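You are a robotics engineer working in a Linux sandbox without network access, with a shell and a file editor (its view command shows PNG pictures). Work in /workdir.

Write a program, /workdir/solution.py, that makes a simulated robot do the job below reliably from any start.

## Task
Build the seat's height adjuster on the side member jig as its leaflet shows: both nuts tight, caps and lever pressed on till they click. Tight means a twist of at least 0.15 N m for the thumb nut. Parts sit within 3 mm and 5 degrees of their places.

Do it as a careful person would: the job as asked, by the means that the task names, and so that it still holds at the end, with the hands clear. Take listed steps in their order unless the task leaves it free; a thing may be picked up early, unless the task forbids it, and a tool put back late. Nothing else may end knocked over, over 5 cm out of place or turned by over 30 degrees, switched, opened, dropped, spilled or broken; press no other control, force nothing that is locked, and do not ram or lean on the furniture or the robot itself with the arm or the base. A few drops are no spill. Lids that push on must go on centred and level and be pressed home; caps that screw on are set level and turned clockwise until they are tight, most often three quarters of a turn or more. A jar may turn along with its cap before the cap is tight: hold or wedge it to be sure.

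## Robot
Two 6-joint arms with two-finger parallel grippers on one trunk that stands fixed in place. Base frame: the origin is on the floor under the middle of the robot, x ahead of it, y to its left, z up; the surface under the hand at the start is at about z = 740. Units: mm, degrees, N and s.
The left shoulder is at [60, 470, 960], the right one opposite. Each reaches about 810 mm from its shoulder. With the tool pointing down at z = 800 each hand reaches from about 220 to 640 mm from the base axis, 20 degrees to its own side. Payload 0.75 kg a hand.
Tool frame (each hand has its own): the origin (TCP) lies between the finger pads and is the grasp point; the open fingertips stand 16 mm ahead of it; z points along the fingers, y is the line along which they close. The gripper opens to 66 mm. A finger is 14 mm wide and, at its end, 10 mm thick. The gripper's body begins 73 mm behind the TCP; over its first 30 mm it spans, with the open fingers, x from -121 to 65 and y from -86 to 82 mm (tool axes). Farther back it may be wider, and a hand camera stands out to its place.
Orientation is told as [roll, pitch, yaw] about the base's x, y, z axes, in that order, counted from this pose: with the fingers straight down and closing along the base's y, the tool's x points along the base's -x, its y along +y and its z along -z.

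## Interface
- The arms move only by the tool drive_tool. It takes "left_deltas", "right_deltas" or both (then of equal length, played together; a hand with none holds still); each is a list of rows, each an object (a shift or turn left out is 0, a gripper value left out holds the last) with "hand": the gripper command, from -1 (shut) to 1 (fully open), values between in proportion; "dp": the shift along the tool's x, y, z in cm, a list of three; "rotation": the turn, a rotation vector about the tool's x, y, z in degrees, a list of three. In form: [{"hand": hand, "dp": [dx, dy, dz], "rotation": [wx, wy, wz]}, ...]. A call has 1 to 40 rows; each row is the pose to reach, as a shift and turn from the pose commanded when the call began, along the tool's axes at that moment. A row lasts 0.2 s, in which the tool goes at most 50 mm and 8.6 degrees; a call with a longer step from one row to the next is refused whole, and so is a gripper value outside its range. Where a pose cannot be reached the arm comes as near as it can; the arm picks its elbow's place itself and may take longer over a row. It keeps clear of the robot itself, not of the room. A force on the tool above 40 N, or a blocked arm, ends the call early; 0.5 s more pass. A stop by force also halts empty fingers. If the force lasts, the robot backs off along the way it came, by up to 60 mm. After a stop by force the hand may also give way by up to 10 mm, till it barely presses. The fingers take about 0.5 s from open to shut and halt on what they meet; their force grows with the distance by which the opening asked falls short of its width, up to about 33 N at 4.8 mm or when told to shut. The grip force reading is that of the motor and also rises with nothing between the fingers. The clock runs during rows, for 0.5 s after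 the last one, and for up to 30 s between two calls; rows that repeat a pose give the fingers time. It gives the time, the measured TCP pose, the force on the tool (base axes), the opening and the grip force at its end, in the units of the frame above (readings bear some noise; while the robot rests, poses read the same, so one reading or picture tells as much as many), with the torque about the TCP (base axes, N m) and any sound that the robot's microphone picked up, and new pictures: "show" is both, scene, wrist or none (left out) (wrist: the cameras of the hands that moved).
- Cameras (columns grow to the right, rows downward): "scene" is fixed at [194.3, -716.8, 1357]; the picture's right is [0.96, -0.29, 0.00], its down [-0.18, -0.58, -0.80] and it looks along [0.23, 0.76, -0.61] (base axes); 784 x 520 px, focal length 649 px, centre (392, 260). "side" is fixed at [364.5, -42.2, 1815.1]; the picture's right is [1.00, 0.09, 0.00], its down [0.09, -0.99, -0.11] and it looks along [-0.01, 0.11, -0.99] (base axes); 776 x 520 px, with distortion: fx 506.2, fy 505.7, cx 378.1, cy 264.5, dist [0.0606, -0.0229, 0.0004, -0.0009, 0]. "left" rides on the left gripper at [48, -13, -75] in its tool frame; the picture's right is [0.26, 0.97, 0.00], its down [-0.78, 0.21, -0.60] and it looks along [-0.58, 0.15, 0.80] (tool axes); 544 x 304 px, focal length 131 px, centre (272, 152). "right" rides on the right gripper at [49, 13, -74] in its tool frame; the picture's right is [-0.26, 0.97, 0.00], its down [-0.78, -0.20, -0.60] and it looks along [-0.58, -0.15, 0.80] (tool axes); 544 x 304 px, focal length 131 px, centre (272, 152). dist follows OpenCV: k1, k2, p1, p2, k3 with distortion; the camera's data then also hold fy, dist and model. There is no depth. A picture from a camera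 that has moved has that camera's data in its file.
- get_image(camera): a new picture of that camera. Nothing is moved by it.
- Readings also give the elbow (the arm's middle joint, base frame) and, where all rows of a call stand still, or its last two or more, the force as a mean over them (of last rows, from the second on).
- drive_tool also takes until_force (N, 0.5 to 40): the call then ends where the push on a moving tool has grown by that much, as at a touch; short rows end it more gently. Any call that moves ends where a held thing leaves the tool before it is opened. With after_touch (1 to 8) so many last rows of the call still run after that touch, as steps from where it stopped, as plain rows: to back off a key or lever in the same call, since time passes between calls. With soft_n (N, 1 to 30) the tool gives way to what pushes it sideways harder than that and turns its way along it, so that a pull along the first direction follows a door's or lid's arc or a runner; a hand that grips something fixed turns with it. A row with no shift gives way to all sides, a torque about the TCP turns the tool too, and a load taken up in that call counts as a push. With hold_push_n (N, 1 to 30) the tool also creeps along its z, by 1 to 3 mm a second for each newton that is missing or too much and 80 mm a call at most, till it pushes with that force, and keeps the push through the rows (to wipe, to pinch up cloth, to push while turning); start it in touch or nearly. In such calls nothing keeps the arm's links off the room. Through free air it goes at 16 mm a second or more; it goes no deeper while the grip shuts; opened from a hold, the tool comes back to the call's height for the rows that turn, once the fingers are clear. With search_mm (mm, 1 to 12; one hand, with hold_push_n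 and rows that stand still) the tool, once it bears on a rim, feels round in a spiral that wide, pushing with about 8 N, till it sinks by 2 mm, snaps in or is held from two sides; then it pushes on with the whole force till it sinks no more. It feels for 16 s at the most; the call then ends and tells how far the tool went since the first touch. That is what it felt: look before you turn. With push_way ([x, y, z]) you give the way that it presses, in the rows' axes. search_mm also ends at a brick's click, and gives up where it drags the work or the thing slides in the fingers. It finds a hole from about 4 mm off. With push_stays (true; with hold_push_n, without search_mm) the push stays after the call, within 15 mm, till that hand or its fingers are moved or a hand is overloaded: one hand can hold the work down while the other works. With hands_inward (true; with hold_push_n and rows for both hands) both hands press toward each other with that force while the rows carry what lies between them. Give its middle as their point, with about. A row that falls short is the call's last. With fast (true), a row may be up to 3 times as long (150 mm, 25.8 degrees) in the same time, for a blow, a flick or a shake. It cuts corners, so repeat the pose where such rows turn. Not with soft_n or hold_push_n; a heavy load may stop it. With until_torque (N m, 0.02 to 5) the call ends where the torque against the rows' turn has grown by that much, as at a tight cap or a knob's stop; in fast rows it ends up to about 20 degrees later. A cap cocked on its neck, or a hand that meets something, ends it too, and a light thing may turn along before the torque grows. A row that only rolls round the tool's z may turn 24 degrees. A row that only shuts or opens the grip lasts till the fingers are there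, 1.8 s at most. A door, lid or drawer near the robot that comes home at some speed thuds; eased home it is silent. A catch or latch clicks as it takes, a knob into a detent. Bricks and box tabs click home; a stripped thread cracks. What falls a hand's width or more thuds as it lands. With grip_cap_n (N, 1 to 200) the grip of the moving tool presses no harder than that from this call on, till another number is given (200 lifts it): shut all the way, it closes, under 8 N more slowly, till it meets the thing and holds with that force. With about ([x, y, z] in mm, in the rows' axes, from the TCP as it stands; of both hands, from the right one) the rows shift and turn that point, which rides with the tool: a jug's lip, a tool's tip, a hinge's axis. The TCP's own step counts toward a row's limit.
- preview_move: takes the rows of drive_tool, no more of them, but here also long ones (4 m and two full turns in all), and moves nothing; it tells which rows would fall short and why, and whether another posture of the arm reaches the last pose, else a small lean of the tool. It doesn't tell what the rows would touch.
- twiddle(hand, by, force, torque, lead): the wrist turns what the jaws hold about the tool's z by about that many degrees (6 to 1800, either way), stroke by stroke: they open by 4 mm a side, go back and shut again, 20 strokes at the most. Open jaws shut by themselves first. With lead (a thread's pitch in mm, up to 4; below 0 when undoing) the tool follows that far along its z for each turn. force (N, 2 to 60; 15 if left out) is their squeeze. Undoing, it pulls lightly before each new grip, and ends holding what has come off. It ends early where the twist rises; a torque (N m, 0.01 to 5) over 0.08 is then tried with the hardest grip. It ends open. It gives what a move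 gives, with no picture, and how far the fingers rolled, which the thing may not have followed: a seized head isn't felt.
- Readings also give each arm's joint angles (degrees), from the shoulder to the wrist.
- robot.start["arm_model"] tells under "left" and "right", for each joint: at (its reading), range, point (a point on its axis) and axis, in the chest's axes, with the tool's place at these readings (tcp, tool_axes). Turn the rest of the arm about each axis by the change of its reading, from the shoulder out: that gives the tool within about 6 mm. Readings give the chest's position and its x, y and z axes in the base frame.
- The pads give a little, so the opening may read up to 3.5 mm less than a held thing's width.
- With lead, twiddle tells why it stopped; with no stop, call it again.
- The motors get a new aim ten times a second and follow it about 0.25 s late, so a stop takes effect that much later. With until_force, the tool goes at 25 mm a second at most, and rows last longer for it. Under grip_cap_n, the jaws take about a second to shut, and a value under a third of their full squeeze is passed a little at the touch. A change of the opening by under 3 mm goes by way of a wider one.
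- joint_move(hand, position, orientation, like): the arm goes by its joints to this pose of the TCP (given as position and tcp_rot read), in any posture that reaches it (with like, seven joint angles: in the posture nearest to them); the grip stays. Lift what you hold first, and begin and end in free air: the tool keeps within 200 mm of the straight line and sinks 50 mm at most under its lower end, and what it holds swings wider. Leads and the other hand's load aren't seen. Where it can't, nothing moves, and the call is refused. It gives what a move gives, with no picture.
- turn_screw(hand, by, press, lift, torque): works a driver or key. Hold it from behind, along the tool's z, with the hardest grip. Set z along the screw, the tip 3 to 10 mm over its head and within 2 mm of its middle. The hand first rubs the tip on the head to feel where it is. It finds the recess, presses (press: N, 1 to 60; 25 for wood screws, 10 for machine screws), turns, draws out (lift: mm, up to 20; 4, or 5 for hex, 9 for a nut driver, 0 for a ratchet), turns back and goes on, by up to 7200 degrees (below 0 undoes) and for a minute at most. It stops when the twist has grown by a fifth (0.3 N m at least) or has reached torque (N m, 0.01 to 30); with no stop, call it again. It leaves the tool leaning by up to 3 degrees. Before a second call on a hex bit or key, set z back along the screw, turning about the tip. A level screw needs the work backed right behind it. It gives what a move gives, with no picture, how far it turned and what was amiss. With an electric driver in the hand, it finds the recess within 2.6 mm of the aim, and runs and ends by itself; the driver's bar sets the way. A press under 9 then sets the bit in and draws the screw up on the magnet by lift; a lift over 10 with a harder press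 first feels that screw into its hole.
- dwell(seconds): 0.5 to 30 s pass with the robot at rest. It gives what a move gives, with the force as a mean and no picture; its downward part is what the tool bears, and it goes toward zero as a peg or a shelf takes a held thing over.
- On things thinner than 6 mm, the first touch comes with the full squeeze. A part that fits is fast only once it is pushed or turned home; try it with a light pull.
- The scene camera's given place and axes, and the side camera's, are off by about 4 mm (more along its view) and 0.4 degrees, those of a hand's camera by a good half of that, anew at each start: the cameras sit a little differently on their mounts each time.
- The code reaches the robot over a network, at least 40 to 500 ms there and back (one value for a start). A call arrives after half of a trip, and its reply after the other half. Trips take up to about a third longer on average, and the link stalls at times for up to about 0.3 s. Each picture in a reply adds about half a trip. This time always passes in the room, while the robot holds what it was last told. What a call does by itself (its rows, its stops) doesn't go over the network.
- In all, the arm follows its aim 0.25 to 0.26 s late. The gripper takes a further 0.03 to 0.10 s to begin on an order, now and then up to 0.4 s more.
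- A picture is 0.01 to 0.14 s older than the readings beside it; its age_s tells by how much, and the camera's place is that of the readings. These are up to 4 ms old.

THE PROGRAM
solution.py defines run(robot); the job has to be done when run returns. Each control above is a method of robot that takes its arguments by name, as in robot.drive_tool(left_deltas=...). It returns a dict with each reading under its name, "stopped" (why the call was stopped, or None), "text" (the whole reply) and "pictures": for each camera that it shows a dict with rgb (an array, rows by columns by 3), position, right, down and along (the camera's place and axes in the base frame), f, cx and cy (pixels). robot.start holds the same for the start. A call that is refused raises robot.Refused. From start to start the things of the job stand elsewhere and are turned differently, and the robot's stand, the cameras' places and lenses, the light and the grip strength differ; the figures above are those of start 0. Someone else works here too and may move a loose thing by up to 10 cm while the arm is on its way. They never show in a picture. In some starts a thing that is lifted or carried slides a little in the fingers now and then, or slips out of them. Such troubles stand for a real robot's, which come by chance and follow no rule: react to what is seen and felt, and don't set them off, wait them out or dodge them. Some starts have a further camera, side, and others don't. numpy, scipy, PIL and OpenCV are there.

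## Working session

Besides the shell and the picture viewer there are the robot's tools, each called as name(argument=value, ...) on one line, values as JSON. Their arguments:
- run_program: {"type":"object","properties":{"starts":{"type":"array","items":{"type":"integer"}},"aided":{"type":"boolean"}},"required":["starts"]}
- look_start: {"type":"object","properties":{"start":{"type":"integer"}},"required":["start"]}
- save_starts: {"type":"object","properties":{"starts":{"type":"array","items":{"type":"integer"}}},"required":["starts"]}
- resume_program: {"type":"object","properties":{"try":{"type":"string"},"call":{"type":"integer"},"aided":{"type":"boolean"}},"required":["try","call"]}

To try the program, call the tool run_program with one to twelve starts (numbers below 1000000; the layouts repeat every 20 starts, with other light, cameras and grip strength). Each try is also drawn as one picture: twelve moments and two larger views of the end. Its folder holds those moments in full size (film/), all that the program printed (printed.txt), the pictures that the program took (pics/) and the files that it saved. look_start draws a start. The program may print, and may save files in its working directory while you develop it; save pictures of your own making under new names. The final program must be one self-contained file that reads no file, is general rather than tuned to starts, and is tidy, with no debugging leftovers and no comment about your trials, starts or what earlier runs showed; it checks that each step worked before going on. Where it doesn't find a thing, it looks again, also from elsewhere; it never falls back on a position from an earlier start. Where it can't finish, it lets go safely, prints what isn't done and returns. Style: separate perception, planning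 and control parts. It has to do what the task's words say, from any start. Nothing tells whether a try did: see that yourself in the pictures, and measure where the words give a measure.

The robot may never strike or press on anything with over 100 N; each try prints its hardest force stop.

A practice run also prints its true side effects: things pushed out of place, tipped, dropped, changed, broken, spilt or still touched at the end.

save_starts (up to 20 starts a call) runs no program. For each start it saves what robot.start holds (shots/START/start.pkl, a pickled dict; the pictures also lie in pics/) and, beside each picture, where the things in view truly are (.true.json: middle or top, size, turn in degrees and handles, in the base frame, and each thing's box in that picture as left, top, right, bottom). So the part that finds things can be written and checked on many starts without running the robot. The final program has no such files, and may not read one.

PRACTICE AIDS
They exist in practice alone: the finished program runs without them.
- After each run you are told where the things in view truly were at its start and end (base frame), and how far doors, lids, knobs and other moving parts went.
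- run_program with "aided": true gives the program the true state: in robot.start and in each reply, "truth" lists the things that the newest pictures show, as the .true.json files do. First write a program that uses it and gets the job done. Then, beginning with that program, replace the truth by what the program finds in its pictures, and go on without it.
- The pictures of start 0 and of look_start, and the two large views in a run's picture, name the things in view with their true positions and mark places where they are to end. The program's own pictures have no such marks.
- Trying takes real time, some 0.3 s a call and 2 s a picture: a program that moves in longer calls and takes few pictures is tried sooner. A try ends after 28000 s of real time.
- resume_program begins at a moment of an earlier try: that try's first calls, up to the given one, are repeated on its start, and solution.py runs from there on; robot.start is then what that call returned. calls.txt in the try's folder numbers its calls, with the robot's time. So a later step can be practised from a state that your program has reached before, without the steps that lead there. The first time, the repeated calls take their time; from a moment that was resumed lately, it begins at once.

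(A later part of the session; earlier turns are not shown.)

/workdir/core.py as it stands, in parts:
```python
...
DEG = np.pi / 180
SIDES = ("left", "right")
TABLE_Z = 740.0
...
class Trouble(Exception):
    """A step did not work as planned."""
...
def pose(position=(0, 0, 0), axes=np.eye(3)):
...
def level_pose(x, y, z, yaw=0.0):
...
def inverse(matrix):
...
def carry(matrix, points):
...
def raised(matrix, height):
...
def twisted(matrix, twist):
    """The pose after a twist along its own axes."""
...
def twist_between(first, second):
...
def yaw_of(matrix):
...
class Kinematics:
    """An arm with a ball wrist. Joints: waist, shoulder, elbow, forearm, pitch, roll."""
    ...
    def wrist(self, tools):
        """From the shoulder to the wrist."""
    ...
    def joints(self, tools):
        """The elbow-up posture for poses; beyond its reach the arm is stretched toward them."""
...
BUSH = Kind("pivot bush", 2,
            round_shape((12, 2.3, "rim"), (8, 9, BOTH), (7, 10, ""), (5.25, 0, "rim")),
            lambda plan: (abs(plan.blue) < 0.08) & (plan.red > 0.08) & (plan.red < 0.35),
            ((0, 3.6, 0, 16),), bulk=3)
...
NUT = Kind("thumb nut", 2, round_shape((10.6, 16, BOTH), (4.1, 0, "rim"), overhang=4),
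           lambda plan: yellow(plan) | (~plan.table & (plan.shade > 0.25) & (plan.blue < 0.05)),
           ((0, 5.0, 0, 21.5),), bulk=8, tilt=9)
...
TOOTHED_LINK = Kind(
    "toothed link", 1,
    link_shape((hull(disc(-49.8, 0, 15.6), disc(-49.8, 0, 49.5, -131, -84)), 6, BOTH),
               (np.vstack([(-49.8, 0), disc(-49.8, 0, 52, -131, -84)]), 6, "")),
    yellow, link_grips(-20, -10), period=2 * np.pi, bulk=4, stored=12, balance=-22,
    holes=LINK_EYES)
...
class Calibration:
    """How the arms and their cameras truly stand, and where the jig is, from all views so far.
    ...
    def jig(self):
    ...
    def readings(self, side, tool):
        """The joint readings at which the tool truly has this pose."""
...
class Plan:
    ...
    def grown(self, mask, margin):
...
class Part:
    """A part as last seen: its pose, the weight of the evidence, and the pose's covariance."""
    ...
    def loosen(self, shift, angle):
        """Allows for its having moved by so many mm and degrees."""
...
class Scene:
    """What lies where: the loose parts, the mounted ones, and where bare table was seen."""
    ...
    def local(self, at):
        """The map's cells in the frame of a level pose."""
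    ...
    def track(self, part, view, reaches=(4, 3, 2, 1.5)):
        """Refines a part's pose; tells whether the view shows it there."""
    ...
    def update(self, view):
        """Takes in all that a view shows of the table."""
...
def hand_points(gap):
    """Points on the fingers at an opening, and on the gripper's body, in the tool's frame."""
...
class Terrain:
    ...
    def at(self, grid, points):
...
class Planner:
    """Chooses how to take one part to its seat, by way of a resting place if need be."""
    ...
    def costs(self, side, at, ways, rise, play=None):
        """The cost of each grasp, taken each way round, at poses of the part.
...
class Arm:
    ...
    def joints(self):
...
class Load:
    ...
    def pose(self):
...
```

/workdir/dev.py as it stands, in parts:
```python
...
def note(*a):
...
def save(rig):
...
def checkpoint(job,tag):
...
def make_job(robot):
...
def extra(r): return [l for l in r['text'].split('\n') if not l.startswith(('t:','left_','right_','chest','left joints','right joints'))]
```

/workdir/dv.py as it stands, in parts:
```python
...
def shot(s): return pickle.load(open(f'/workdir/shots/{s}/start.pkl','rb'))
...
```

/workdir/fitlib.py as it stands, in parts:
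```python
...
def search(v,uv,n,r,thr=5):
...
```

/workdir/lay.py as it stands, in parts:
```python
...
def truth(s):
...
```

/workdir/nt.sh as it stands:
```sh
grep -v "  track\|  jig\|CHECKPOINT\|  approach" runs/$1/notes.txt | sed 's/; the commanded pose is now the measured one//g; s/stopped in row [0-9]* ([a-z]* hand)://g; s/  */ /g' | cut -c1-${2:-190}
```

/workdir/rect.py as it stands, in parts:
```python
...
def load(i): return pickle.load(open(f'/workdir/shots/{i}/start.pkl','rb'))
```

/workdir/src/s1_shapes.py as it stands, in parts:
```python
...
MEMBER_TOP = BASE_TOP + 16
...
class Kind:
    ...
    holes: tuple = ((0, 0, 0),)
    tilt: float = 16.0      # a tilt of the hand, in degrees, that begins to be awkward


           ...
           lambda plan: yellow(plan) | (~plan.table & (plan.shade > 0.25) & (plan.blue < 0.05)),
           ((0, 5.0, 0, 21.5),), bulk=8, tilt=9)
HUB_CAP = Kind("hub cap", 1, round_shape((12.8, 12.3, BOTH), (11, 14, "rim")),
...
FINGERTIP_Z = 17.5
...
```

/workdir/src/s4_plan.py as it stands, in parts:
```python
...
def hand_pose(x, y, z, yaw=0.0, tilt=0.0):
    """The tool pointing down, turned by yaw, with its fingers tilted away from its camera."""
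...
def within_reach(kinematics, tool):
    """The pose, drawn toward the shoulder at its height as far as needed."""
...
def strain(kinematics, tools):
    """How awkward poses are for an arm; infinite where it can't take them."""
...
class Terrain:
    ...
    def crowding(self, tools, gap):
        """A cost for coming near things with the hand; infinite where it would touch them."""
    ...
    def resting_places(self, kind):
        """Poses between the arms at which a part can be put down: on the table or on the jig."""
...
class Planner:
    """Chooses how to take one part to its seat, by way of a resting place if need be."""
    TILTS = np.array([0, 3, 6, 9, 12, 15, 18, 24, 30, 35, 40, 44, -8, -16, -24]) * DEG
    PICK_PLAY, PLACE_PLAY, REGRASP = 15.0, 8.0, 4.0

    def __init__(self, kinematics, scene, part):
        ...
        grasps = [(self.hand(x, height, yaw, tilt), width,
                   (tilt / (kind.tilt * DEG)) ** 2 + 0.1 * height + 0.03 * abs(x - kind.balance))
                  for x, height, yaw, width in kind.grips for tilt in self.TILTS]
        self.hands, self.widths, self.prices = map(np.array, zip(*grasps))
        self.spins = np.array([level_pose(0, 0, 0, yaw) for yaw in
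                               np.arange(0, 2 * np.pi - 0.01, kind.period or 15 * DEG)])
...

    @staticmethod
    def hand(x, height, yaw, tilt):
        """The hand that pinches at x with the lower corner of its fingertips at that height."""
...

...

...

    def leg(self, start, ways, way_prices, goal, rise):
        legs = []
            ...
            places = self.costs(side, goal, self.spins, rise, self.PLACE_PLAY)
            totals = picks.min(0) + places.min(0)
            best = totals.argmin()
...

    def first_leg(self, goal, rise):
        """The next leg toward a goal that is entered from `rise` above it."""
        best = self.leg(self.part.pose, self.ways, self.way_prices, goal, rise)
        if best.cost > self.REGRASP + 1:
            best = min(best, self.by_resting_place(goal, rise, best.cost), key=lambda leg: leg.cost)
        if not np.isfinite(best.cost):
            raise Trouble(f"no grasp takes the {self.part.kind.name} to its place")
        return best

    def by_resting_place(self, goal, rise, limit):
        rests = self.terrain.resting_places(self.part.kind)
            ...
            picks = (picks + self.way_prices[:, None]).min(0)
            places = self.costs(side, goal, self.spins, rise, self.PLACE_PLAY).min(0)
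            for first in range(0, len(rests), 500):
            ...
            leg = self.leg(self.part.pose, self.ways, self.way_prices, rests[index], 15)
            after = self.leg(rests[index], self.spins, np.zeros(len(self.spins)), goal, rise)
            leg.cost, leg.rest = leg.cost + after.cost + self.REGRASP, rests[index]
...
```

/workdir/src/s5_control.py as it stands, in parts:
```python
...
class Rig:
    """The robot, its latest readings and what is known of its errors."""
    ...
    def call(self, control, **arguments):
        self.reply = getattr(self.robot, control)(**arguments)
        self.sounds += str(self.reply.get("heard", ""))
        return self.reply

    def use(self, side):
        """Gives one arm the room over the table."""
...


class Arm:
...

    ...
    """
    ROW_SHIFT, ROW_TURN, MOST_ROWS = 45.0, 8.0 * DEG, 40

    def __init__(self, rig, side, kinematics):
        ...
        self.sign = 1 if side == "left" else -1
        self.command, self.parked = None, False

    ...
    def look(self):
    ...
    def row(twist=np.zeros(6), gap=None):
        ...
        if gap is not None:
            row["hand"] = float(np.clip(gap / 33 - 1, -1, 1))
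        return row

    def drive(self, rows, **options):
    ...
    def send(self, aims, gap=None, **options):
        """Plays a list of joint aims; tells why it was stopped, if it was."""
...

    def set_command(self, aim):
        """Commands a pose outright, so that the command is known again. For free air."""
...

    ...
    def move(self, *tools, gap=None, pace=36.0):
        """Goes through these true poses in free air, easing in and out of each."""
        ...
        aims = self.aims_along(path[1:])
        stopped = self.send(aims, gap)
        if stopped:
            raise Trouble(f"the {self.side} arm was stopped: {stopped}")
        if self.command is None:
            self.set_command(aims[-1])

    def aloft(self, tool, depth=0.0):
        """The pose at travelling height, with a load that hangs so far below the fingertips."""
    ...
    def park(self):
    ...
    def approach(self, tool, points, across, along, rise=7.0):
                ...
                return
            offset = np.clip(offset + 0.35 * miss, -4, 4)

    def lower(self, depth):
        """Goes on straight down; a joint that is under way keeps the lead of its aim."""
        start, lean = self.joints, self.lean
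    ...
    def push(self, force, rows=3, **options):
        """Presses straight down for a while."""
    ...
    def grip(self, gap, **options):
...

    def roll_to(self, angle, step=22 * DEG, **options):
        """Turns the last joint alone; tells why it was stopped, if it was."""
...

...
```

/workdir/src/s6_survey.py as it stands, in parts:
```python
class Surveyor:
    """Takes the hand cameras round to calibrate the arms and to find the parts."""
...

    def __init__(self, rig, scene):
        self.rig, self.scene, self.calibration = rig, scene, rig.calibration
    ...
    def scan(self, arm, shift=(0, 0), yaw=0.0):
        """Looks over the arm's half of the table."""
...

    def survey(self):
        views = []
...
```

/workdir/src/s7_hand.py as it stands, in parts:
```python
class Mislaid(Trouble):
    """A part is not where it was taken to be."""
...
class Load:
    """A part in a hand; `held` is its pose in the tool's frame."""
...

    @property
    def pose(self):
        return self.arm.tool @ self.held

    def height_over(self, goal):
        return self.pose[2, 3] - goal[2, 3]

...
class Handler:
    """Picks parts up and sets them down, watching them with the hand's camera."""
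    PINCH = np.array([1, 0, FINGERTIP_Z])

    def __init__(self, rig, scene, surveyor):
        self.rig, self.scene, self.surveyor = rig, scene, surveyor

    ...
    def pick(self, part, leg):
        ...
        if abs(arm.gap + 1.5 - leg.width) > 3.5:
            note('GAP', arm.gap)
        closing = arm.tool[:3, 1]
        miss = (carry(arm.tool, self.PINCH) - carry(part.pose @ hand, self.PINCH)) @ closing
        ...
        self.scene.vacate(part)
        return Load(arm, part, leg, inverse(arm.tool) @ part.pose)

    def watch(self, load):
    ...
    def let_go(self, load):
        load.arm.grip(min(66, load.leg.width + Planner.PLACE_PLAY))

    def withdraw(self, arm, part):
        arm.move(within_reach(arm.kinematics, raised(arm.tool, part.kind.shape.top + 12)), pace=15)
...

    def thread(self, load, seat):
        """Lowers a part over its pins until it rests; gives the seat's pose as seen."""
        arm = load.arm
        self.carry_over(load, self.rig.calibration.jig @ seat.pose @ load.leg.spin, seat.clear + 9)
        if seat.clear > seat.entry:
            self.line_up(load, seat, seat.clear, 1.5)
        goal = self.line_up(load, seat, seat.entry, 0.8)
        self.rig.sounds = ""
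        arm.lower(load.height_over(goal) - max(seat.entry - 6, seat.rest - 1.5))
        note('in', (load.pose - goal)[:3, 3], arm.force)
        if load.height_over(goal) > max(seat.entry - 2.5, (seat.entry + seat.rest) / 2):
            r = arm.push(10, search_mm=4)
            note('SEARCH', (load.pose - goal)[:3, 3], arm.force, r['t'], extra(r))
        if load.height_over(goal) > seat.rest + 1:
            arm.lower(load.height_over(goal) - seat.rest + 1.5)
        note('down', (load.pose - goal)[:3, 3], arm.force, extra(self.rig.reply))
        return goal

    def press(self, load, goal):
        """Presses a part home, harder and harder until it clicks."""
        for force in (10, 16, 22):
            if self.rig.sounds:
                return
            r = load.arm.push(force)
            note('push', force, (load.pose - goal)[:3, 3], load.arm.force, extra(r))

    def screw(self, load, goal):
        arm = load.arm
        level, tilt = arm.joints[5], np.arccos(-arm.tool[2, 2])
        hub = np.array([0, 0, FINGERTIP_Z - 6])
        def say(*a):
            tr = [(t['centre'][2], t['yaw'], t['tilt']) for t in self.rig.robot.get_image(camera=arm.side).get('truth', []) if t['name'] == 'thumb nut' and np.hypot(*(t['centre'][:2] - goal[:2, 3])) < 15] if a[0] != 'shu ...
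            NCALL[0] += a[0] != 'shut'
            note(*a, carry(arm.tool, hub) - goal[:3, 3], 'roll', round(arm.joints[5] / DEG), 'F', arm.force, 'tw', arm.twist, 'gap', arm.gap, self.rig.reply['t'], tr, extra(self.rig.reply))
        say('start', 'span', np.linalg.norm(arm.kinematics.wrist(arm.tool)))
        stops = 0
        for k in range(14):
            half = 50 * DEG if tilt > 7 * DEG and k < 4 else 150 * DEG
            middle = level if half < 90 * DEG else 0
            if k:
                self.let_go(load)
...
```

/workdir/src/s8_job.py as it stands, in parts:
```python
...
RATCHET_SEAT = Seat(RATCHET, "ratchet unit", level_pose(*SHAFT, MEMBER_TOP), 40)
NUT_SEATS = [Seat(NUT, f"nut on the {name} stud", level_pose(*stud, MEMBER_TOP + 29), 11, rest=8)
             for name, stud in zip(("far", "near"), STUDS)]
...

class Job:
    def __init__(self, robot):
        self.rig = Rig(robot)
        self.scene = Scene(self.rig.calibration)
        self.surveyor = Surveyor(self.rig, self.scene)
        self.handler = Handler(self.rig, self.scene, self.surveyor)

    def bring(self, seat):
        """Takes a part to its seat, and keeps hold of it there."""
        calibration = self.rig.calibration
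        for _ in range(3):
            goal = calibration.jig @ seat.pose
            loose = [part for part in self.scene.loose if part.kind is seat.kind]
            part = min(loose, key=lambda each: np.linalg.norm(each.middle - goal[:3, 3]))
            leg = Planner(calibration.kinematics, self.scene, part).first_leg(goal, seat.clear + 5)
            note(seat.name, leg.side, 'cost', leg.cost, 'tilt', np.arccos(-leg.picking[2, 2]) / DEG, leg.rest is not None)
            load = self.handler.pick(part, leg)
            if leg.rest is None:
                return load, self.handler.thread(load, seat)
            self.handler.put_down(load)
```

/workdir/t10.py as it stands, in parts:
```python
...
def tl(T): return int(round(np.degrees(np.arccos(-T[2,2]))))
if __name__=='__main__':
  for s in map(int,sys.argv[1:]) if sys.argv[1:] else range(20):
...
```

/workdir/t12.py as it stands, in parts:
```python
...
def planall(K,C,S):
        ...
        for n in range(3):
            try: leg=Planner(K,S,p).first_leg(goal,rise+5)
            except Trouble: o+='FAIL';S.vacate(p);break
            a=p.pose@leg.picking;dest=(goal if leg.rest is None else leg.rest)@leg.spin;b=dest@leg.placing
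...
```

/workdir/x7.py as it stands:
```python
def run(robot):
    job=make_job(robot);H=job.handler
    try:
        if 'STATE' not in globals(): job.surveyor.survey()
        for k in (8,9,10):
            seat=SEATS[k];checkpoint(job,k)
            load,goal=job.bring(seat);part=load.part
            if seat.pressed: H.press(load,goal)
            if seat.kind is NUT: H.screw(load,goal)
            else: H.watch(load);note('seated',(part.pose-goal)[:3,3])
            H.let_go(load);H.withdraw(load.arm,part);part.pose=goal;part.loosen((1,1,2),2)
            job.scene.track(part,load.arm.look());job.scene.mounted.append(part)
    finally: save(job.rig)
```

```bash
cd /workdir && sh nt.sh 022_start4 150 | sed -n '/^102/,/^119/p'; grep -v "  jig\|CHECK" runs/022_start16/notes.txt | awk '$1>=66 && $1<=83' | cut -c1-420; python3 - <<'E'
import pickle
d=pickle.load(open('runs/022_start4/log.pkl','rb'))
for i in (106,112,118,168): print(d['log'][i]['reply']['text'][-420:] if i==106 else '', d['log'][i]['reply']['right_ft_torque'],d['log'][i]['reply']['right_gripper_force'])
E
```

```text
102 stroke [ 0.23 0.53 14.38] roll 149 F [ 3.8 1.2 -0.7] tw 0.28 gap 20.0 220.1 [(804.0, 16.0, 0)] []
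105 return [-2.08 -1.87 8.2 ] roll -149 F [-9.8 -6. 2.5] tw -0.06 gap 29.4 226.0 [(804.0, 16.0, 0)] []
107 stroke [-2.24 0.03 8.31] roll -143 F [-2.1 -1.1 -0.2] tw -0.09 gap 20.5 228.2 [(804.0, 35.0, 0)] [' the torque grew by the amount asked']
109 set [-2. -0.33 8.31] roll -145 F [-1.3 -0.5 -0.8] tw 0.01 gap 29.2 230.2 [(804.0, 35.0, 0)] []
111 return [ 0.07 -0.35 12.82] roll -150 F [-5.2 -2. 0. ] tw 0.02 gap 29.2 232.7 [(804.0, 35.0, 0)] []
113 stroke [ 0.6 -0.89 13.02] roll -121 F [-1.2 -1.3 0.6] tw -0.16 gap 20.2 236.2 [(804.0, 19.0, 0)] [' the torque grew by the amount asked']
115 set [ 0.81 -0.91 13.03] roll -121 F [ 2.6 0.7 -0.8] tw 0.01 gap 29.2 238.3 [(804.0, 19.0, 0)] []
117 return [-1.62 0.16 8.06] roll -149 F [4.2 2.4 2.5] tw -0.03 gap 29.2 240.5 [(804.0, 19.0, 0)] []
119 stroke [-1.58 -0.1 7.87] roll -146 F [-0.6 0.2 0.6] tw -0.17 gap 20.2 242.7 [(804.0, 16.0, 0)] [' the torque grew by the amount asked']
67   track 66 thumb nut True 0.9 0.79 [ 0.28 -0.25  0.03] [-0.01  0.01  0.  ] z 0.03 gap 65.9
69   track 68 thumb nut True 0.91 0.81 [-0.49  0.02  0.55] [-0.02 -0.01 -0.  ] z 0.58 gap 36.0
70    approach 0 [ 2.09 -1.13  1.83] 2.38
71    approach 1 [ 1.09  1.7  -1.47] 2.02
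72    approach 2 [ 0.6   0.05 -0.16] 0.6
74   track 73 thumb nut True 0.94 0.51 [ 0.63 -0.18  0.36] [ 0.47 -0.04 -0.  ] z 0.95 gap 20.6
76   track 75 thumb nut True 0.98 0.53 [ 0.12 -0.05 -0.16] [-0.37  0.78 -0.  ] z 71.83 gap 20.6
76 miss [-3.16 -1.62 16.28] [-0.52  1.09 -0.14] held [ 5.11 -0.25 23.56]
77    approach 0 [ 0.84 -0.32  4.49] 0.9
78    approach 1 [ 1.88 -1.04  2.17] 2.15
79    approach 2 [ 1.49 -0.17  1.28] 1.5
80    approach 3 [ 1.71 -0.87  2.77] 1.91
81    approach 4 [0.78 0.23 0.57] 0.82
81 entry [-0.78 -0.23 12.93]
82 in [ 0.32 -1.33 12.13] [-4.3  3.2  8.3]
83 SEARCH [ 0.22 -1.07  9.76] [-9.1  9.3 -3.2] 213.6 ['the left tool went since the first touch: [-0.2, 0.3, -2.5]', 'stops so far: 1, the hardest at 40 N', 'stopped in row 3 (left hand): the force on the tool passed its limit at 40 N (the readings are from after the stop); the commanded pose is now the measured one']
 20.5
right_gripper_force: 33.3
right_joint angles: [33.2, 38.2, 0.0, 81.2, 0.0, 57.5, -143.3]
right_elbow: [254.8, -342.1, 1159.6]
right joints allow a turn about the tool's z of: [320.0, -30.0]
chest position: [-0.1, -0.0, 959.9]
chest axes: [[1.0, 0.0, 0.0001], [0.0, 1.0, 0.0001], [-0.0001, -0.0001, 1.0]]
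stopped in row 2 (right hand): the torque grew by the amount asked; the commanded pose is now the measured one [0.17, -0.07, -0.08] 33.3
 [-0.09, 0.16, -0.16] 33.2
 [-0.08, 0.04, -0.17] 33.4
 [0.04, -0.28, -0.11] 33.4
```

```bash
cd /workdir
cat > t21.py <<'E'
from t10 import *
def synth(s):
    st=shot(s);K={h:Kinematics(st,h) for h in SIDES};C=Calibration(st,K);C.values[-4:-2]=J[s][:2];S=Scene(C)
    for t in truth(s):
        if t['name'] in KN: S.loose.append(Part(KN[t['name']],mypose(t)))
    x,y=np.moveaxis(S.places,2,0);S.table=(x>232)&(y<J[s][1]+450)&~((x>J[s][0]+255)&(abs(y-J[s][1]-60)<230))
    for p in S.loose:
        if p.kind.stored:S.table&=~(abs(S.local(p.pose)-(0,-8))<(90,45)).all(2)
    return K,C,S
if __name__=='__main__':
  for s,k,n in((2,BUSH,(258,26)),(15,TOOTHED_LINK,(600,100))):
    K,C,S=synth(s);print(s,C.jig[:3,3],[(p.kind.name[:3],p.pose[:2,3].round(),round(yaw_of(p.pose)/DEG)) for p in S.loose])
    p=min([p for p in S.loose if p.kind is k],key=lambda p:np.linalg.norm(p.pose[:2,3]-n));P=Planner(K,S,p)
    for h in SIDES:
        a=P.costs(h,p.pose,P.ways,15);b=P.costs(h,p.pose,P.ways,15,15);print(h,np.isfinite(a).sum(),np.isfinite(b).sum())
        tools=p.pose@P.ways[:,None]@P.hands
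        if k is not BUSH: 
            sp=np.linalg.norm(K[h].wrist(raised(tools,15)),axis=-1);i=np.unravel_index(sp.argmin(),sp.shape);print(sp.min(),K[h].joints(tools[i])/DEG, tl(tools[i]))
        else:
            for pts,m in zip(hand_points(31),(2,6)):
                pl=pts@np.swapaxes(tools[...,:3,:3],-1,-2)+tools[...,None,:3,3];room=(pl[...,2]-TABLE_Z-P.terrain.at(P.terrain.grown[m],pl)).min(-1);print(((room>0)&np.isfinite(a)).sum(), room[:,0].round())
E
python3 t21.py; python3 lay.py >/dev/null
```

```text
2 [374.72  59.89 740.  ] [('piv', array([639., 308.]), 0), ('piv', array([267., 270.]), 0), ('fro', array([538., 272.]), -90), ('too', array([554.,  82.]), -90), ('rat', array([542., -83.]), 97), ('ret', array([403., 280.]), 0), ('ret', array([258.,  26.]), 0), ('ret', array([266., 175.]), 0), ('ret', array([351., 262.]), 0), ('thu', array([ 286., -142.]), 0), ('thu', array([ 544., -193.]), 0), ('hei', array([ 426., -136.]), -72), ('hub', array([ 310., -223.]), 0)]
left 122 57
121 [4. 4. 4. 4. 4. 4. 4. 4. 4. 4. 4. 4. 4. 4. 4. 4. 4. 4. 4. 4. 4. 4. 4. 4.]
57 [66. 66. 66. -8. -8. -8. -8. -8. -8. -8. -6. -6. -6. -6. -6. -8. -8. -8. -8. -8. -8. -8. 80. 78.]
right 0 0
0 [4. 4. 4. 4. 4. 4. 4. 4. 4. 4. 4. 4. 4. 4. 4. 4. 4. 4. 4. 4. 4. 4. 4. 4.]
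0 [66. 66. 66. -8. -8. -8. -8. -8. -8. -8. -6. -6. -6. -6. -6. -8. -8. -8. -8. -8. -8. -8. 80. 78.]
15 [420.78  14.12 740.  ] [('piv', array([318., 170.]), 0), ('piv', array([317., 111.]), 0), ('fro', array([613., 221.]), -94), ('too', array([614.,  30.]), -94), ('rat', array([ 604., -116.]), 0), ('ret', array([458., 336.]), 0), ('ret', array([380., 232.]), 0), ('ret', array([471., 190.]), 0), ('ret', array([310., 268.]), 0), ('thu', array([ 312., -139.]), 0), ('thu', array([ 335., -204.]), 0), ('hei', array([ 578., -228.]), 163), ('hub', array([ 348., -287.]), 0)]
left 0 0
598.059072650905 [-26.96  86.19  17.14 -44.56  55.95  90.91] 45
right 0 0
629.4217861418135 [ 35.61  94.44   0.    33.75  52.34 -68.22] 45
```

View /workdir/v/a.png

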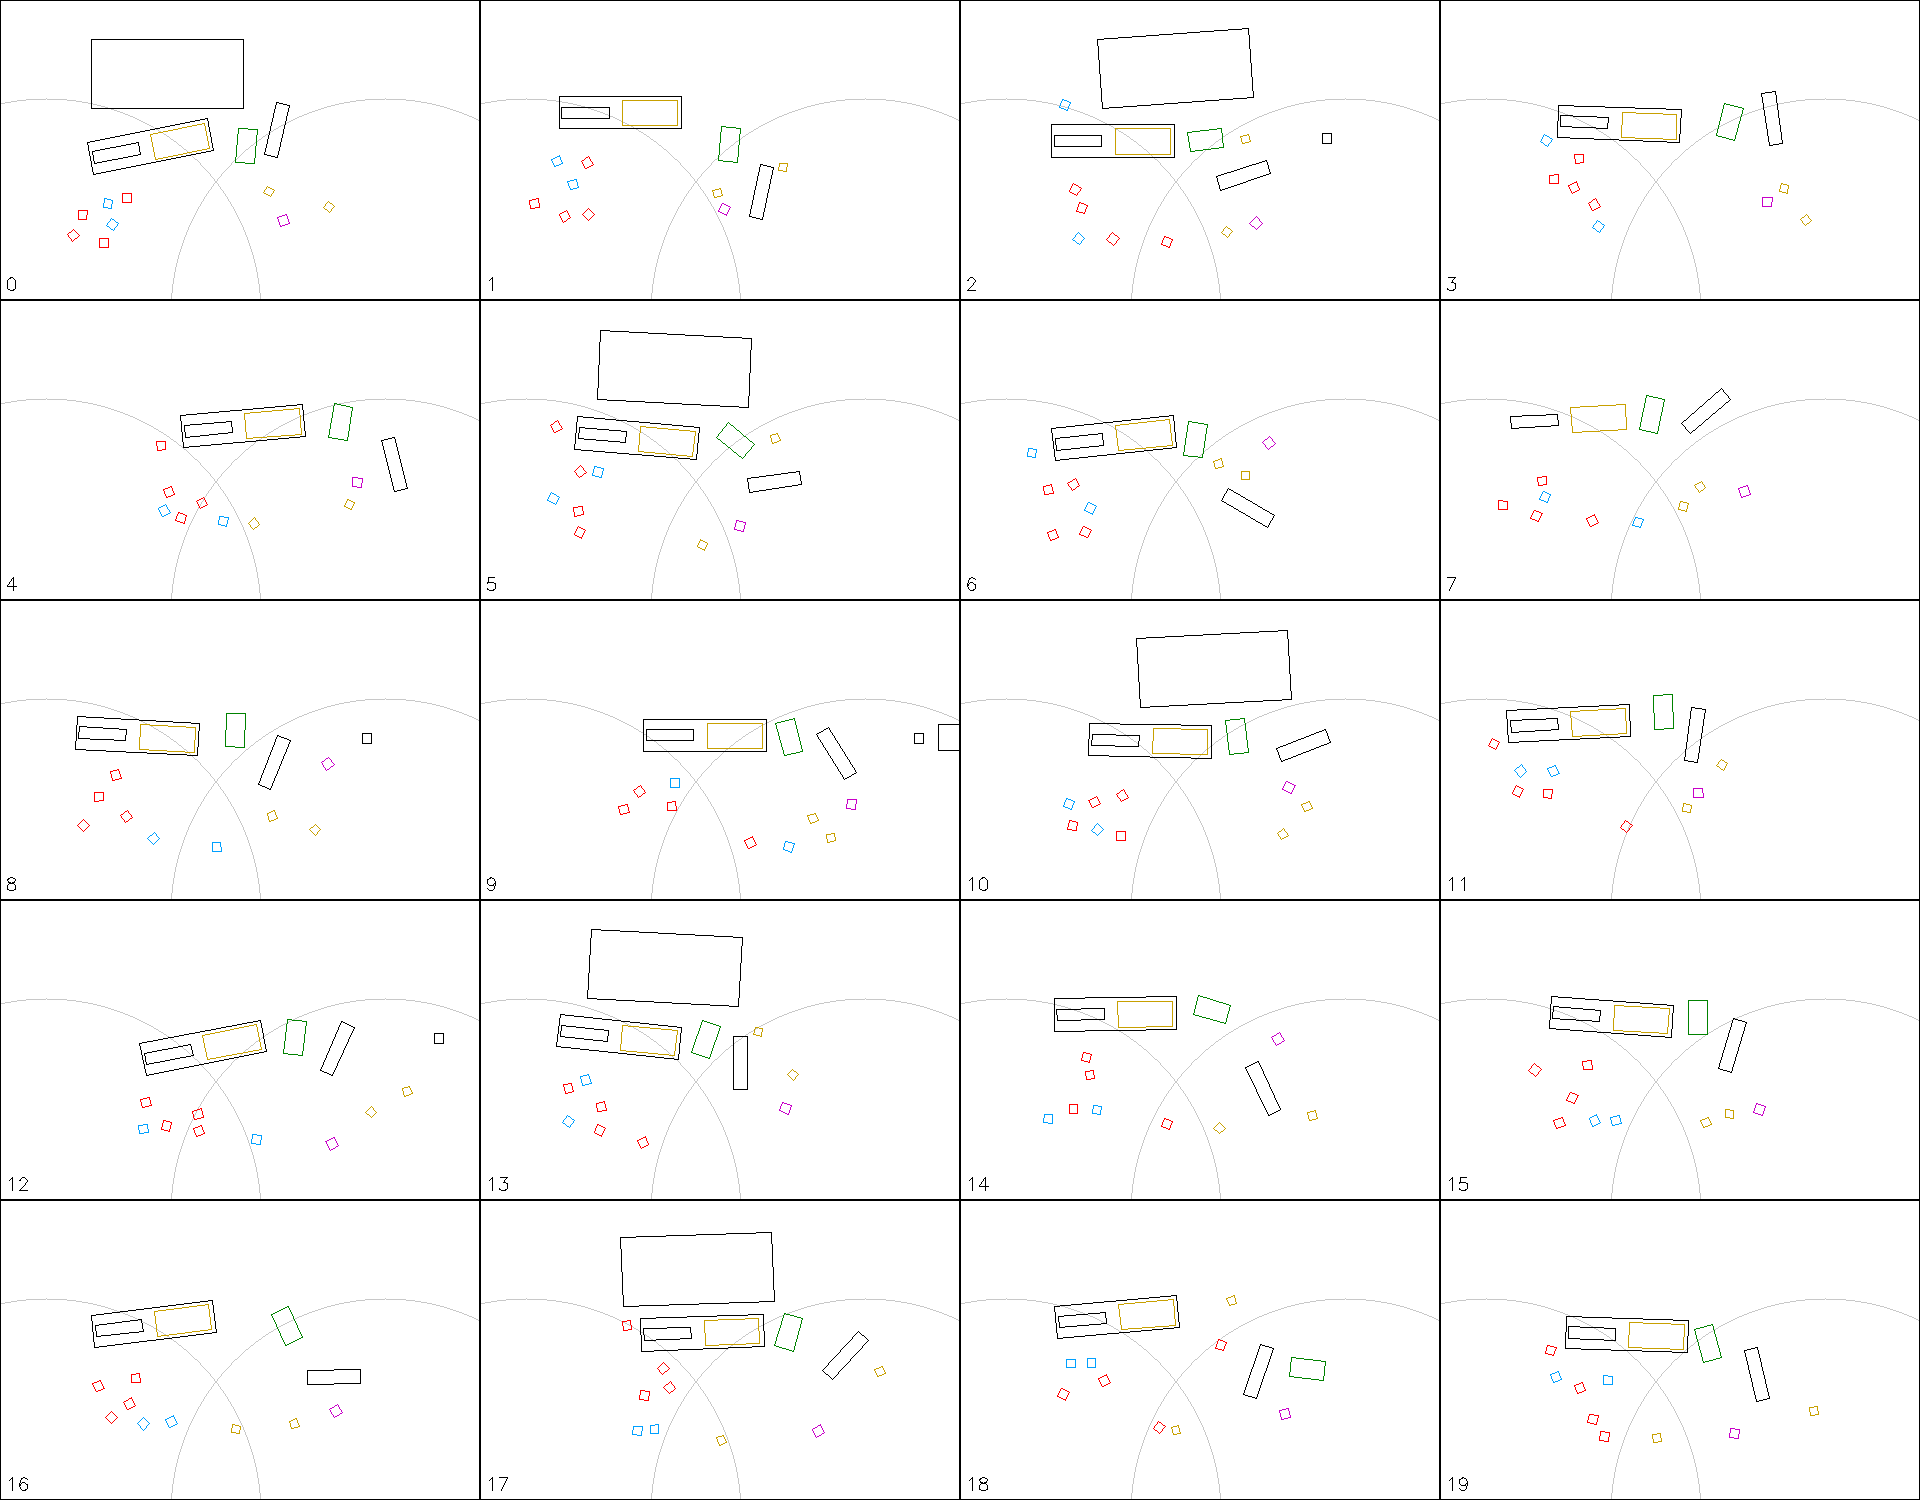

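```bash
cd /workdir && python3 - <<'E'
def sub(f,a,b,n=1):
    s=open(f).read();assert s.count(a)>=1,(f,a);open(f,'w').write(s.replace(a,b) if n==0 else s.replace(a,b,n))
# planner: tilt price at the seat
sub('src/s4_plan.py',"35, 40, 44, -8,","35, 40, 44, 48, 52, -8,")
sub('src/s4_plan.py',"""                   (tilt / (kind.tilt * DEG)) ** 2 + 0.1 * height + 0.03 * abs(x - kind.balance))
                  for x, height, yaw, width in kind.grips for tilt in self.TILTS]
        self.hands, self.widths, self.prices = map(np.array, zip(*grasps))
""","""                   (tilt / self.AWKWARD_TILT) ** 2 + 0.1 * height + 0.03 * abs(x - kind.balance),
                   (tilt / self.AWKWARD_ROLLING) ** 2 * (kind is NUT))
                  for x, height, yaw, width in kind.grips for tilt in self.TILTS]
        self.hands, self.widths, self.prices, self.seat_prices = map(np.array, zip(*grasps))
""")
sub('src/s4_plan.py',"    PICK_PLAY, PLACE_PLAY","    AWKWARD_TILT, AWKWARD_ROLLING = 16 * DEG, 9 * DEG\n    PICK_PLAY, PLACE_PLAY")
sub('src/s4_plan.py',"def leg(self, start, ways, way_prices, goal, rise):","def leg(self, start, ways, way_prices, goal, rise, end_prices=0.0):")
sub('src/s4_plan.py',"totals = picks.min(0) + places.min(0)","totals = picks.min(0) + places.min(0) + end_prices")
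sub('src/s4_plan.py',"best = self.leg(self.part.pose, self.ways, self.way_prices, goal, rise)","best = self.leg(self.part.pose, self.ways, self.way_prices, goal, rise, self.seat_prices)")
sub('src/s4_plan.py',"places = self.costs(side, goal, self.spins, rise, self.PLACE_PLAY).min(0)","places = self.costs(side, goal, self.spins, rise, self.PLACE_PLAY).min(0) + self.seat_prices")
sub('src/s4_plan.py',"after = self.leg(rests[index], self.spins, np.zeros(len(self.spins)), goal, rise)","after = self.leg(rests[index], self.spins, np.zeros(len(self.spins)), goal, rise,\n                             self.seat_prices)")
sub('src/s1_shapes.py',"    tilt: float = 16.0      # a tilt of the hand, in degrees, that begins to be awkward\n","")
sub('src/s1_shapes.py',"bulk=8, tilt=9)","bulk=8)")
# control
s=open('src/s5_control.py').read()
s=s[:s.index("    def roll_to(self")]+'''    def hold(self, tool):
        """Aims at a near pose, whatever its roll, for the arm to creep to while its wrist rolls.

        Half the friction is gone then.
        """
        joints = self.joints
        goal = np.r_[self.calibration.readings(self.side, tool)[:5], joints[5]]
        aim = self.aim(goal, 0.5 * np.clip((goal - joints) / (0.15 * DEG), -1, 1))
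        if self.command is None:
            self.set_command(aim)
        else:
            self.check(self.send([aim]))

    def roll_to(self, angle):
        """Turns the last joint alone."""
        way = np.eye(6)[5] * (angle - self.joints[5])
        shares = np.linspace(0, 1, 2 + int(abs(way[5]) / self.ROW_ROLL))[1:]
        if self.command is not None:
            self.command = twisted(self.command, way)
        self.check(self.drive([self.row(way * share) for share in shares])["stopped"])
'''
s=s.replace("ROW_SHIFT, ROW_TURN, MOST_ROWS = 45.0, 8.0 * DEG, 40","ROW_SHIFT, ROW_TURN, ROW_ROLL, MOST_ROWS = 45.0, 8 * DEG, 22 * DEG, 40")
s=s.replace('''        stopped = self.send(aims, gap)
        if stopped:
            raise Trouble(f"the {self.side} arm was stopped: {stopped}")
''','''        self.check(self.send(aims, gap))
''')
s=s.replace('''    def set_command(self, aim):''','''    def check(self, stopped):
        if stopped:
            raise Trouble(f"the {self.side} arm was stopped: {stopped}")

    def set_command(self, aim):''')
s=s.replace('''        self.reply = getattr(self.robot, control)(**arguments)
''','''        try:
            self.reply = getattr(self.robot, control)(**arguments)
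        except self.robot.Refused as refusal:
            raise Trouble(f"{control} was refused: {refusal}") from refusal
''')
s=s.replace('''    @property
    def force(self):''','''    @property
    def holding(self):
        return self.gap > 3 and self.opening == 0

    @property
    def force(self):''')
s=s.replace("self.command, self.parked = None, False","self.command, self.opening, self.parked = None, 66, False")
s=s.replace('''    @staticmethod
    def row(twist=np.zeros(6), gap=None):''','''    def row(self, twist=np.zeros(6), gap=None):''')
s=s.replace('''            row["hand"] = float(np.clip(gap / 33 - 1, -1, 1))''','''            row["hand"], self.opening = float(np.clip(gap / 33 - 1, -1, 1)), gap''')
s=s.replace('''            offset = np.clip(offset + 0.35 * miss, -4, 4)
''','''            offset = np.clip(offset + 0.35 * miss, -4, 4)
        if np.linalg.norm(miss) > 4:
            raise Trouble(f"the {self.side} hand did not get to its place")
''')
open('src/s5_control.py','w').write(s)

s=open('src/s7_hand.py').read()
s=s[:s.index("    def thread(self")]+'''    def thread(self, load, seat):
        """Lowers a part over its pins until it rests; gives the seat's pose as seen."""
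        arm, halfway = load.arm, (seat.entry + seat.rest) / 2
        self.carry_over(load, self.rig.calibration.jig @ seat.pose @ load.leg.spin, seat.clear + 9)
        if seat.clear > seat.entry:
            self.line_up(load, seat, seat.clear, 1.5)
        self.rig.sounds = ""
        for attempt in range(4):
            goal = self.line_up(load, seat, seat.entry, 0.8)
            arm.lower(load.height_over(goal) - max(seat.entry - 6, seat.rest - 1.5))
            note('in', (load.pose - goal)[:3, 3], arm.force)
            if attempt and load.height_over(goal) > max(seat.entry - 2.5, halfway):
                r = arm.push(10, search_mm=4)
                note('SEARCH', (load.pose - goal)[:3, 3], arm.force, r['t'], extra(r))
            if load.height_over(goal) < max(seat.entry - 2.5, halfway):
                for _ in range(2):
                    if load.height_over(goal) > seat.rest + 1.2:
                        arm.lower(load.height_over(goal) - seat.rest + 1.5)
                note('down', (load.pose - goal)[:3, 3], arm.force, extra(self.rig.reply))
                if load.height_over(goal) < seat.rest + (4 if seat.pressed else 2.2):
                    return goal
            arm.move(raised(arm.tool, seat.entry + 6 - load.height_over(goal)), pace=7)
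        raise Trouble(f"the {seat.name} would not go on")

    def press(self, load, goal):
        """Presses a part home, harder and harder until it clicks."""
        for force in (10, 16, 22, 26):
            if self.rig.clicked:
                return
            r = load.arm.push(force)
            note('push', force, (load.pose - goal)[:3, 3], load.arm.force, extra(r))
        if not self.rig.clicked:
            raise Trouble(f"the {load.part.kind.name} did not click")

    def screw(self, load, goal, travel):
        """Runs a nut down its stud, stroke by stroke, until the fingers slip on it.

        A tilted hand pries at the nut except at the roll with which it came, so the twist is
        read there.
        """
        arm, tool = load.arm, load.arm.tool
        level, lowest = arm.joints[5], 3.5 + 25 * np.linalg.norm(tool[:2, 2])
        offset = goal[:3, 3] - np.r_[carry(tool, (0, 0, FINGERTIP_Z - 5))[:2],
                                     carry(tool, (0, 0, FINGERTIP_Z))[2]]
        say = lambda *a: note(*a, carry(arm.tool, (0, 0, FINGERTIP_Z - 5))[:2] - goal[:2, 3], carry(arm.tool, (0, 0, FINGERTIP_Z))[2] - goal[2, 3], 'F', arm.force, 'tw', arm.twist, 'gap', arm.gap)
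        note('span', np.linalg.norm(arm.kinematics.wrist(tool)), 'level', level / DEG, 'lowest', lowest)
        left = travel + self.LEAD * (level + self.STROKE) / (2 * np.pi)
        for _ in range(13):
            arm.roll_to(self.STROKE)
            left -= self.LEAD * self.STROKE / np.pi
            self.let_go(load)
            arm.hold(pose(offset) @ raised(tool, max(lowest, 5 + left)))
            arm.roll_to(-self.STROKE)
            say('  return', max(lowest, 5 + left))
            arm.grip(0)
            if not arm.holding:
                raise Mislaid("the nut has left its stud")
            twists = []
            for angle in (-20, -10, 0, 10) if left < 1 else ():
                arm.roll_to(level + angle * DEG)
                twists.append(arm.twist)
            if twists: say('twists', np.array(twists))
            if twists and max(twists) > self.TIGHT:
                return
        raise Trouble("the nut did not get tight")

    def fit(self, load, seat):
        """Mounts a part that is in the hand, and draws the hand away."""
        arm, part = load.arm, load.part
        goal = self.thread(load, seat)
        if seat.pressed:
            self.press(load, goal)
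        if seat.kind is NUT:
            self.screw(load, goal, seat.rest)
        self.let_go(load)
        self.withdraw(arm, part)
        part.pose, part.doubt = goal, np.zeros((6, 6))
        part.loosen((1, 1, 2), 2)
        self.scene.track(part, arm.look())
        note('SEATED', seat.name, twist_between(goal, part.pose) / (1, 1, 1, DEG, DEG, DEG), self.rig.reply['t'])
        part.pose = goal
        self.scene.mounted.append(part)

    def recover(self):
        """Frees the hands after trouble; what is still held is put down."""
        load, self.load = self.load, None
        for arm in self.rig.arms.values():
            if arm.parked:
                continue
            if load and arm.holding:
                self.watch(load)
                load.leg.rest = Planner(self.rig.calibration.kinematics, self.scene, load.part).nearest_rest(load.leg, arm.tool)
                self.put_down(load)
                continue
            if arm.opening < arm.gap + 5:
                arm.grip(min(66, arm.gap + 8))
            arm.move(within_reach(arm.kinematics, raised(arm.tool, 25)), arm.aloft(arm.tool), pace=15)
            arm.grip(66)
'''
s=s.replace("""    PINCH = np.array([1, 0, FINGERTIP_Z])
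""","""    PINCH = np.array([1, 0, FINGERTIP_Z])
    LEAD, STROKE, TIGHT = 1.25, 150 * DEG, 0.21
""")
s=s.replace("        self.rig, self.scene, self.surveyor = rig, scene, surveyor","        self.rig, self.scene, self.load = rig, scene, None").replace("def __init__(self, rig, scene, surveyor):","def __init__(self, rig, scene):")
s=s.replace("""            note('GAP', arm.gap)
""","""            raise Mislaid(f"the fingers missed the {part.kind.name}")
""")
s=s.replace("""        return Load(arm, part, leg, inverse(arm.tool) @ part.pose)
""","""        self.load = Load(arm, part, leg, inverse(arm.tool) @ part.pose)
        return self.load
""")
s=s.replace("""        load.arm.grip(min(66, load.leg.width + Planner.PLACE_PLAY))
""","""        load.arm.grip(min(66, load.leg.width + Planner.PLACE_PLAY))
        self.load = None
""")
open('src/s7_hand.py','w').write(s)
sub('src/s5_control.py',"    def use(self, side):",'''    @property
    def clicked(self):
        return "snap" in self.sounds or "click" in self.sounds

    def use(self, side):''')
sub('src/s4_plan.py',"    def by_resting_place(self",'''    def nearest_rest(self, leg, tool):
        """Turns a leg that is under way toward an easy resting place near the hand."""
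        rests = self.terrain.resting_places(self.part.kind)
        tools = rests[:, None] @ self.spins @ leg.placing
        costs = (strain(self.kinematics[leg.side], raised(tools, 15))
                 + np.linalg.norm(tools[..., :3, 3] - tool[:3, 3], axis=-1) / 100
                 + np.linalg.norm(tools[..., :3, :3] - tool[:3, :3], axis=(-2, -1)))
        for index in np.argsort(costs, axis=None)[:2000]:
            rest, spin = np.unravel_index(index, costs.shape)
            if np.isfinite(costs[rest, spin]) and not self.terrain.crowding(
                    tools[rest, spin], leg.width + self.PLACE_PLAY):
                leg.rest, leg.spin = rests[rest], self.spins[spin]
                return
        raise Trouble(f"there is no room to put the {self.part.kind.name} down")

    def by_resting_place(self''')
sub('src/s7_hand.py',"                load.leg.rest = Planner(","                Planner(")
sub('src/s6_survey.py',"    def survey(self):",'''    def search(self, kind, near):
        """Looks for a part until one is found: round a place first, then all over the table."""
        def found(views):
            for view in views:
                self.scene.update(view)
            return any(part.kind is kind for part in self.scene.loose)

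        sides = sorted(SIDES, key=lambda side: np.linalg.norm(
            self.rig.arms[side].kinematics.shoulder - near))
        for x, y, yaw in ((-60, 0, 0), (-40, 70, -35), (-40, -70, 35), (40, 0, 0)):
            arm = self.rig.use(sides[0])
            tool = hand_pose(max(290, near[0] + x), near[1] + y, 900, yaw * DEG)
            arm.move(arm.aloft(arm.tool), within_reach(arm.kinematics, tool), gap=66)
            if found([arm.look()]):
                return
        for shift, yaw in (((0, 0), 0), ((-40, 90), 40 * DEG)):
            for side in sides:
                if found(self.scan(self.rig.use(side), shift, yaw)):
                    return
        raise Trouble(f"no {kind.name} was found")

    def survey(self):''')
s=open('src/s8_job.py').read()
s=s[:s.index("class Job:")]+'''class Job:
    TRIES = 6

    def __init__(self, robot):
        self.rig = Rig(robot)
        self.scene = Scene(self.rig.calibration)
        self.surveyor = Surveyor(self.rig, self.scene)
        self.handler = Handler(self.rig, self.scene)
        self.to_do = list(SEATS)

    def choose(self, seat):
        """The part that is easiest to take to a seat, and the first leg of its way."""
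        calibration, options = self.rig.calibration, []
        goal = calibration.jig @ seat.pose
        for part in self.scene.loose:
            if part.kind is seat.kind:
                planner = Planner(calibration.kinematics, self.scene, part)
                options.append((part, planner.first_leg(goal, seat.clear + 5)))
        part, leg = min(options, key=lambda option: option[1].cost)
        if not np.isfinite(leg.cost):
            raise Trouble(f"no grasp takes the {seat.name} to its place")
        note(seat.name, leg.side, 'cost', leg.cost, 'tilt', np.arccos(-leg.picking[2, 2]) / DEG, leg.rest is not None)
        return part, leg

    def mount(self, seat):
        near, troubles = self.rig.calibration.jig[:3, 3], 0
        while troubles < self.TRIES:
            try:
                if not any(part.kind is seat.kind for part in self.scene.loose):
                    self.surveyor.search(seat.kind, near)
                part, leg = self.choose(seat)
                load = self.handler.pick(part, leg)
                if leg.rest is None:
                    return self.handler.fit(load, seat)
                self.handler.put_down(load)
                troubles += 0.5
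            except Trouble as trouble:
                print(f"{seat.name}: {trouble}")
                note('TROUBLE', trouble, self.rig.reply['t'], extra(self.rig.reply))
                troubles += 1
                near = next((arm.tool[:3, 3] for arm in self.rig.arms.values() if not arm.parked), near)
                self.handler.recover()
        raise Trouble(f"the {seat.name} was given up")

    def work(self):
        self.surveyor.survey()
        while self.to_do:
            self.mount(self.to_do[0])
            self.to_do.pop(0)

    def finish(self):
        for arm in self.rig.arms.values():
            if not arm.parked:
                arm.park()
        if self.to_do:
            print("Not done:", ", ".join(seat.name for seat in self.to_do))
        else:
            print("The height adjuster is built.")
'''
s=s.replace("level_pose(*stud, MEMBER_TOP + 29), 11, rest=8)","level_pose(*stud, MEMBER_TOP + 29.5), 10.5, rest=7.6)")
open('src/s8_job.py','w').write(s)
sub('src/s4_plan.py','''        if not np.isfinite(best.cost):
            raise Trouble(f"no grasp takes the {self.part.kind.name} to its place")
''','')
sub('t10.py',"""            try: leg=Planner(K,S,p).first_leg(goal,rise+5)
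            except Trouble: o""","""            leg=Planner(K,S,p).first_leg(goal,rise+5)
            if not np.isfinite(leg.cost): o""")
sub('t12.py',"""            try: leg=Planner(K,S,p).first_leg(goal,rise+5)
            except Trouble: o""","""            leg=Planner(K,S,p).first_leg(goal,rise+5)
            if not np.isfinite(leg.cost): o""")
open('x9.py','w').write('''def run(robot):
    job=make_job(robot)
    try:
        if 'STATE' not in globals(): job.surveyor.survey()
        del job.to_do[:len(job.scene.mounted)]
        while job.to_do:
            checkpoint(job,len(job.scene.mounted));job.mount(job.to_do[0]);job.to_do.pop(0)
    except Trouble as t: note('GAVE UP',t)
    finally:
        save(job.rig)
    job.finish()
''')
E
python3 t10.py 2 5 14 15 16 18 3; python3 t12.py 012_start2; python3 build.py dev.py x9.py
```

```text
2 59 pi:l15 pi:FAIL to:l24mr15 fr:l0 re:r6 re:l0 re:l12 re:l0 ra:r30 th:r0ml6 th:r12 he:r9ml0 hu:r18 q5 42 11s
5 55 pi:l15 pi:l0 to:l24mr15 fr:l0 re:l15 re:l0 re:l12 re:l0 ra:r18 th:l6 th:r9 he:r6ml0 hu:r18 q5 42 8s
14 15 pi:l0tr6 pi:l3 to:l41/40mr18 fr:l16 re:r6 re:l0 re:l24 re:l0 ra:r30ml18 th:r15 th:r9 he:r0tl12 hu:r18 q5 41 12s
15 14 pi:l0tr6 pi:l0 to:l53/52mr16 fr:l16 re:l0tr6 re:l0 re:l24 re:l0 ra:r24 th:r15 th:r9 he:r0tl12 hu:r18 q5 44 12s
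16 11 pi:l0tr6 pi:l0 to:l40mr15 fr:l3 re:l0tr6 re:l0 re:l24 re:l0 ra:r12tr16 th:l15 th:r9 he:r24 hu:r18 q5 46 12s
18 5 pi:l3mr6 pi:l0 to:l41/40mr15 fr:l9 re:r12 re:l0 re:r9 re:l0 ra:r18 th:r15 th:r30tl9 he:r24 hu:r15 q5 38 8s
3 -35 pi:l0tr0 pi:l3 to:l37/35mr18 fr:l12 re:l0tr0 re:l3 re:l0tr0 re:l0 ra:r12 th:r9 th:r3 he:r18 hu:r9 q5 41 8s
012_start2 [390.   0. 740.   0.]
    ? ? ? ? ? ? ? ? ? ? ? ? ?
```

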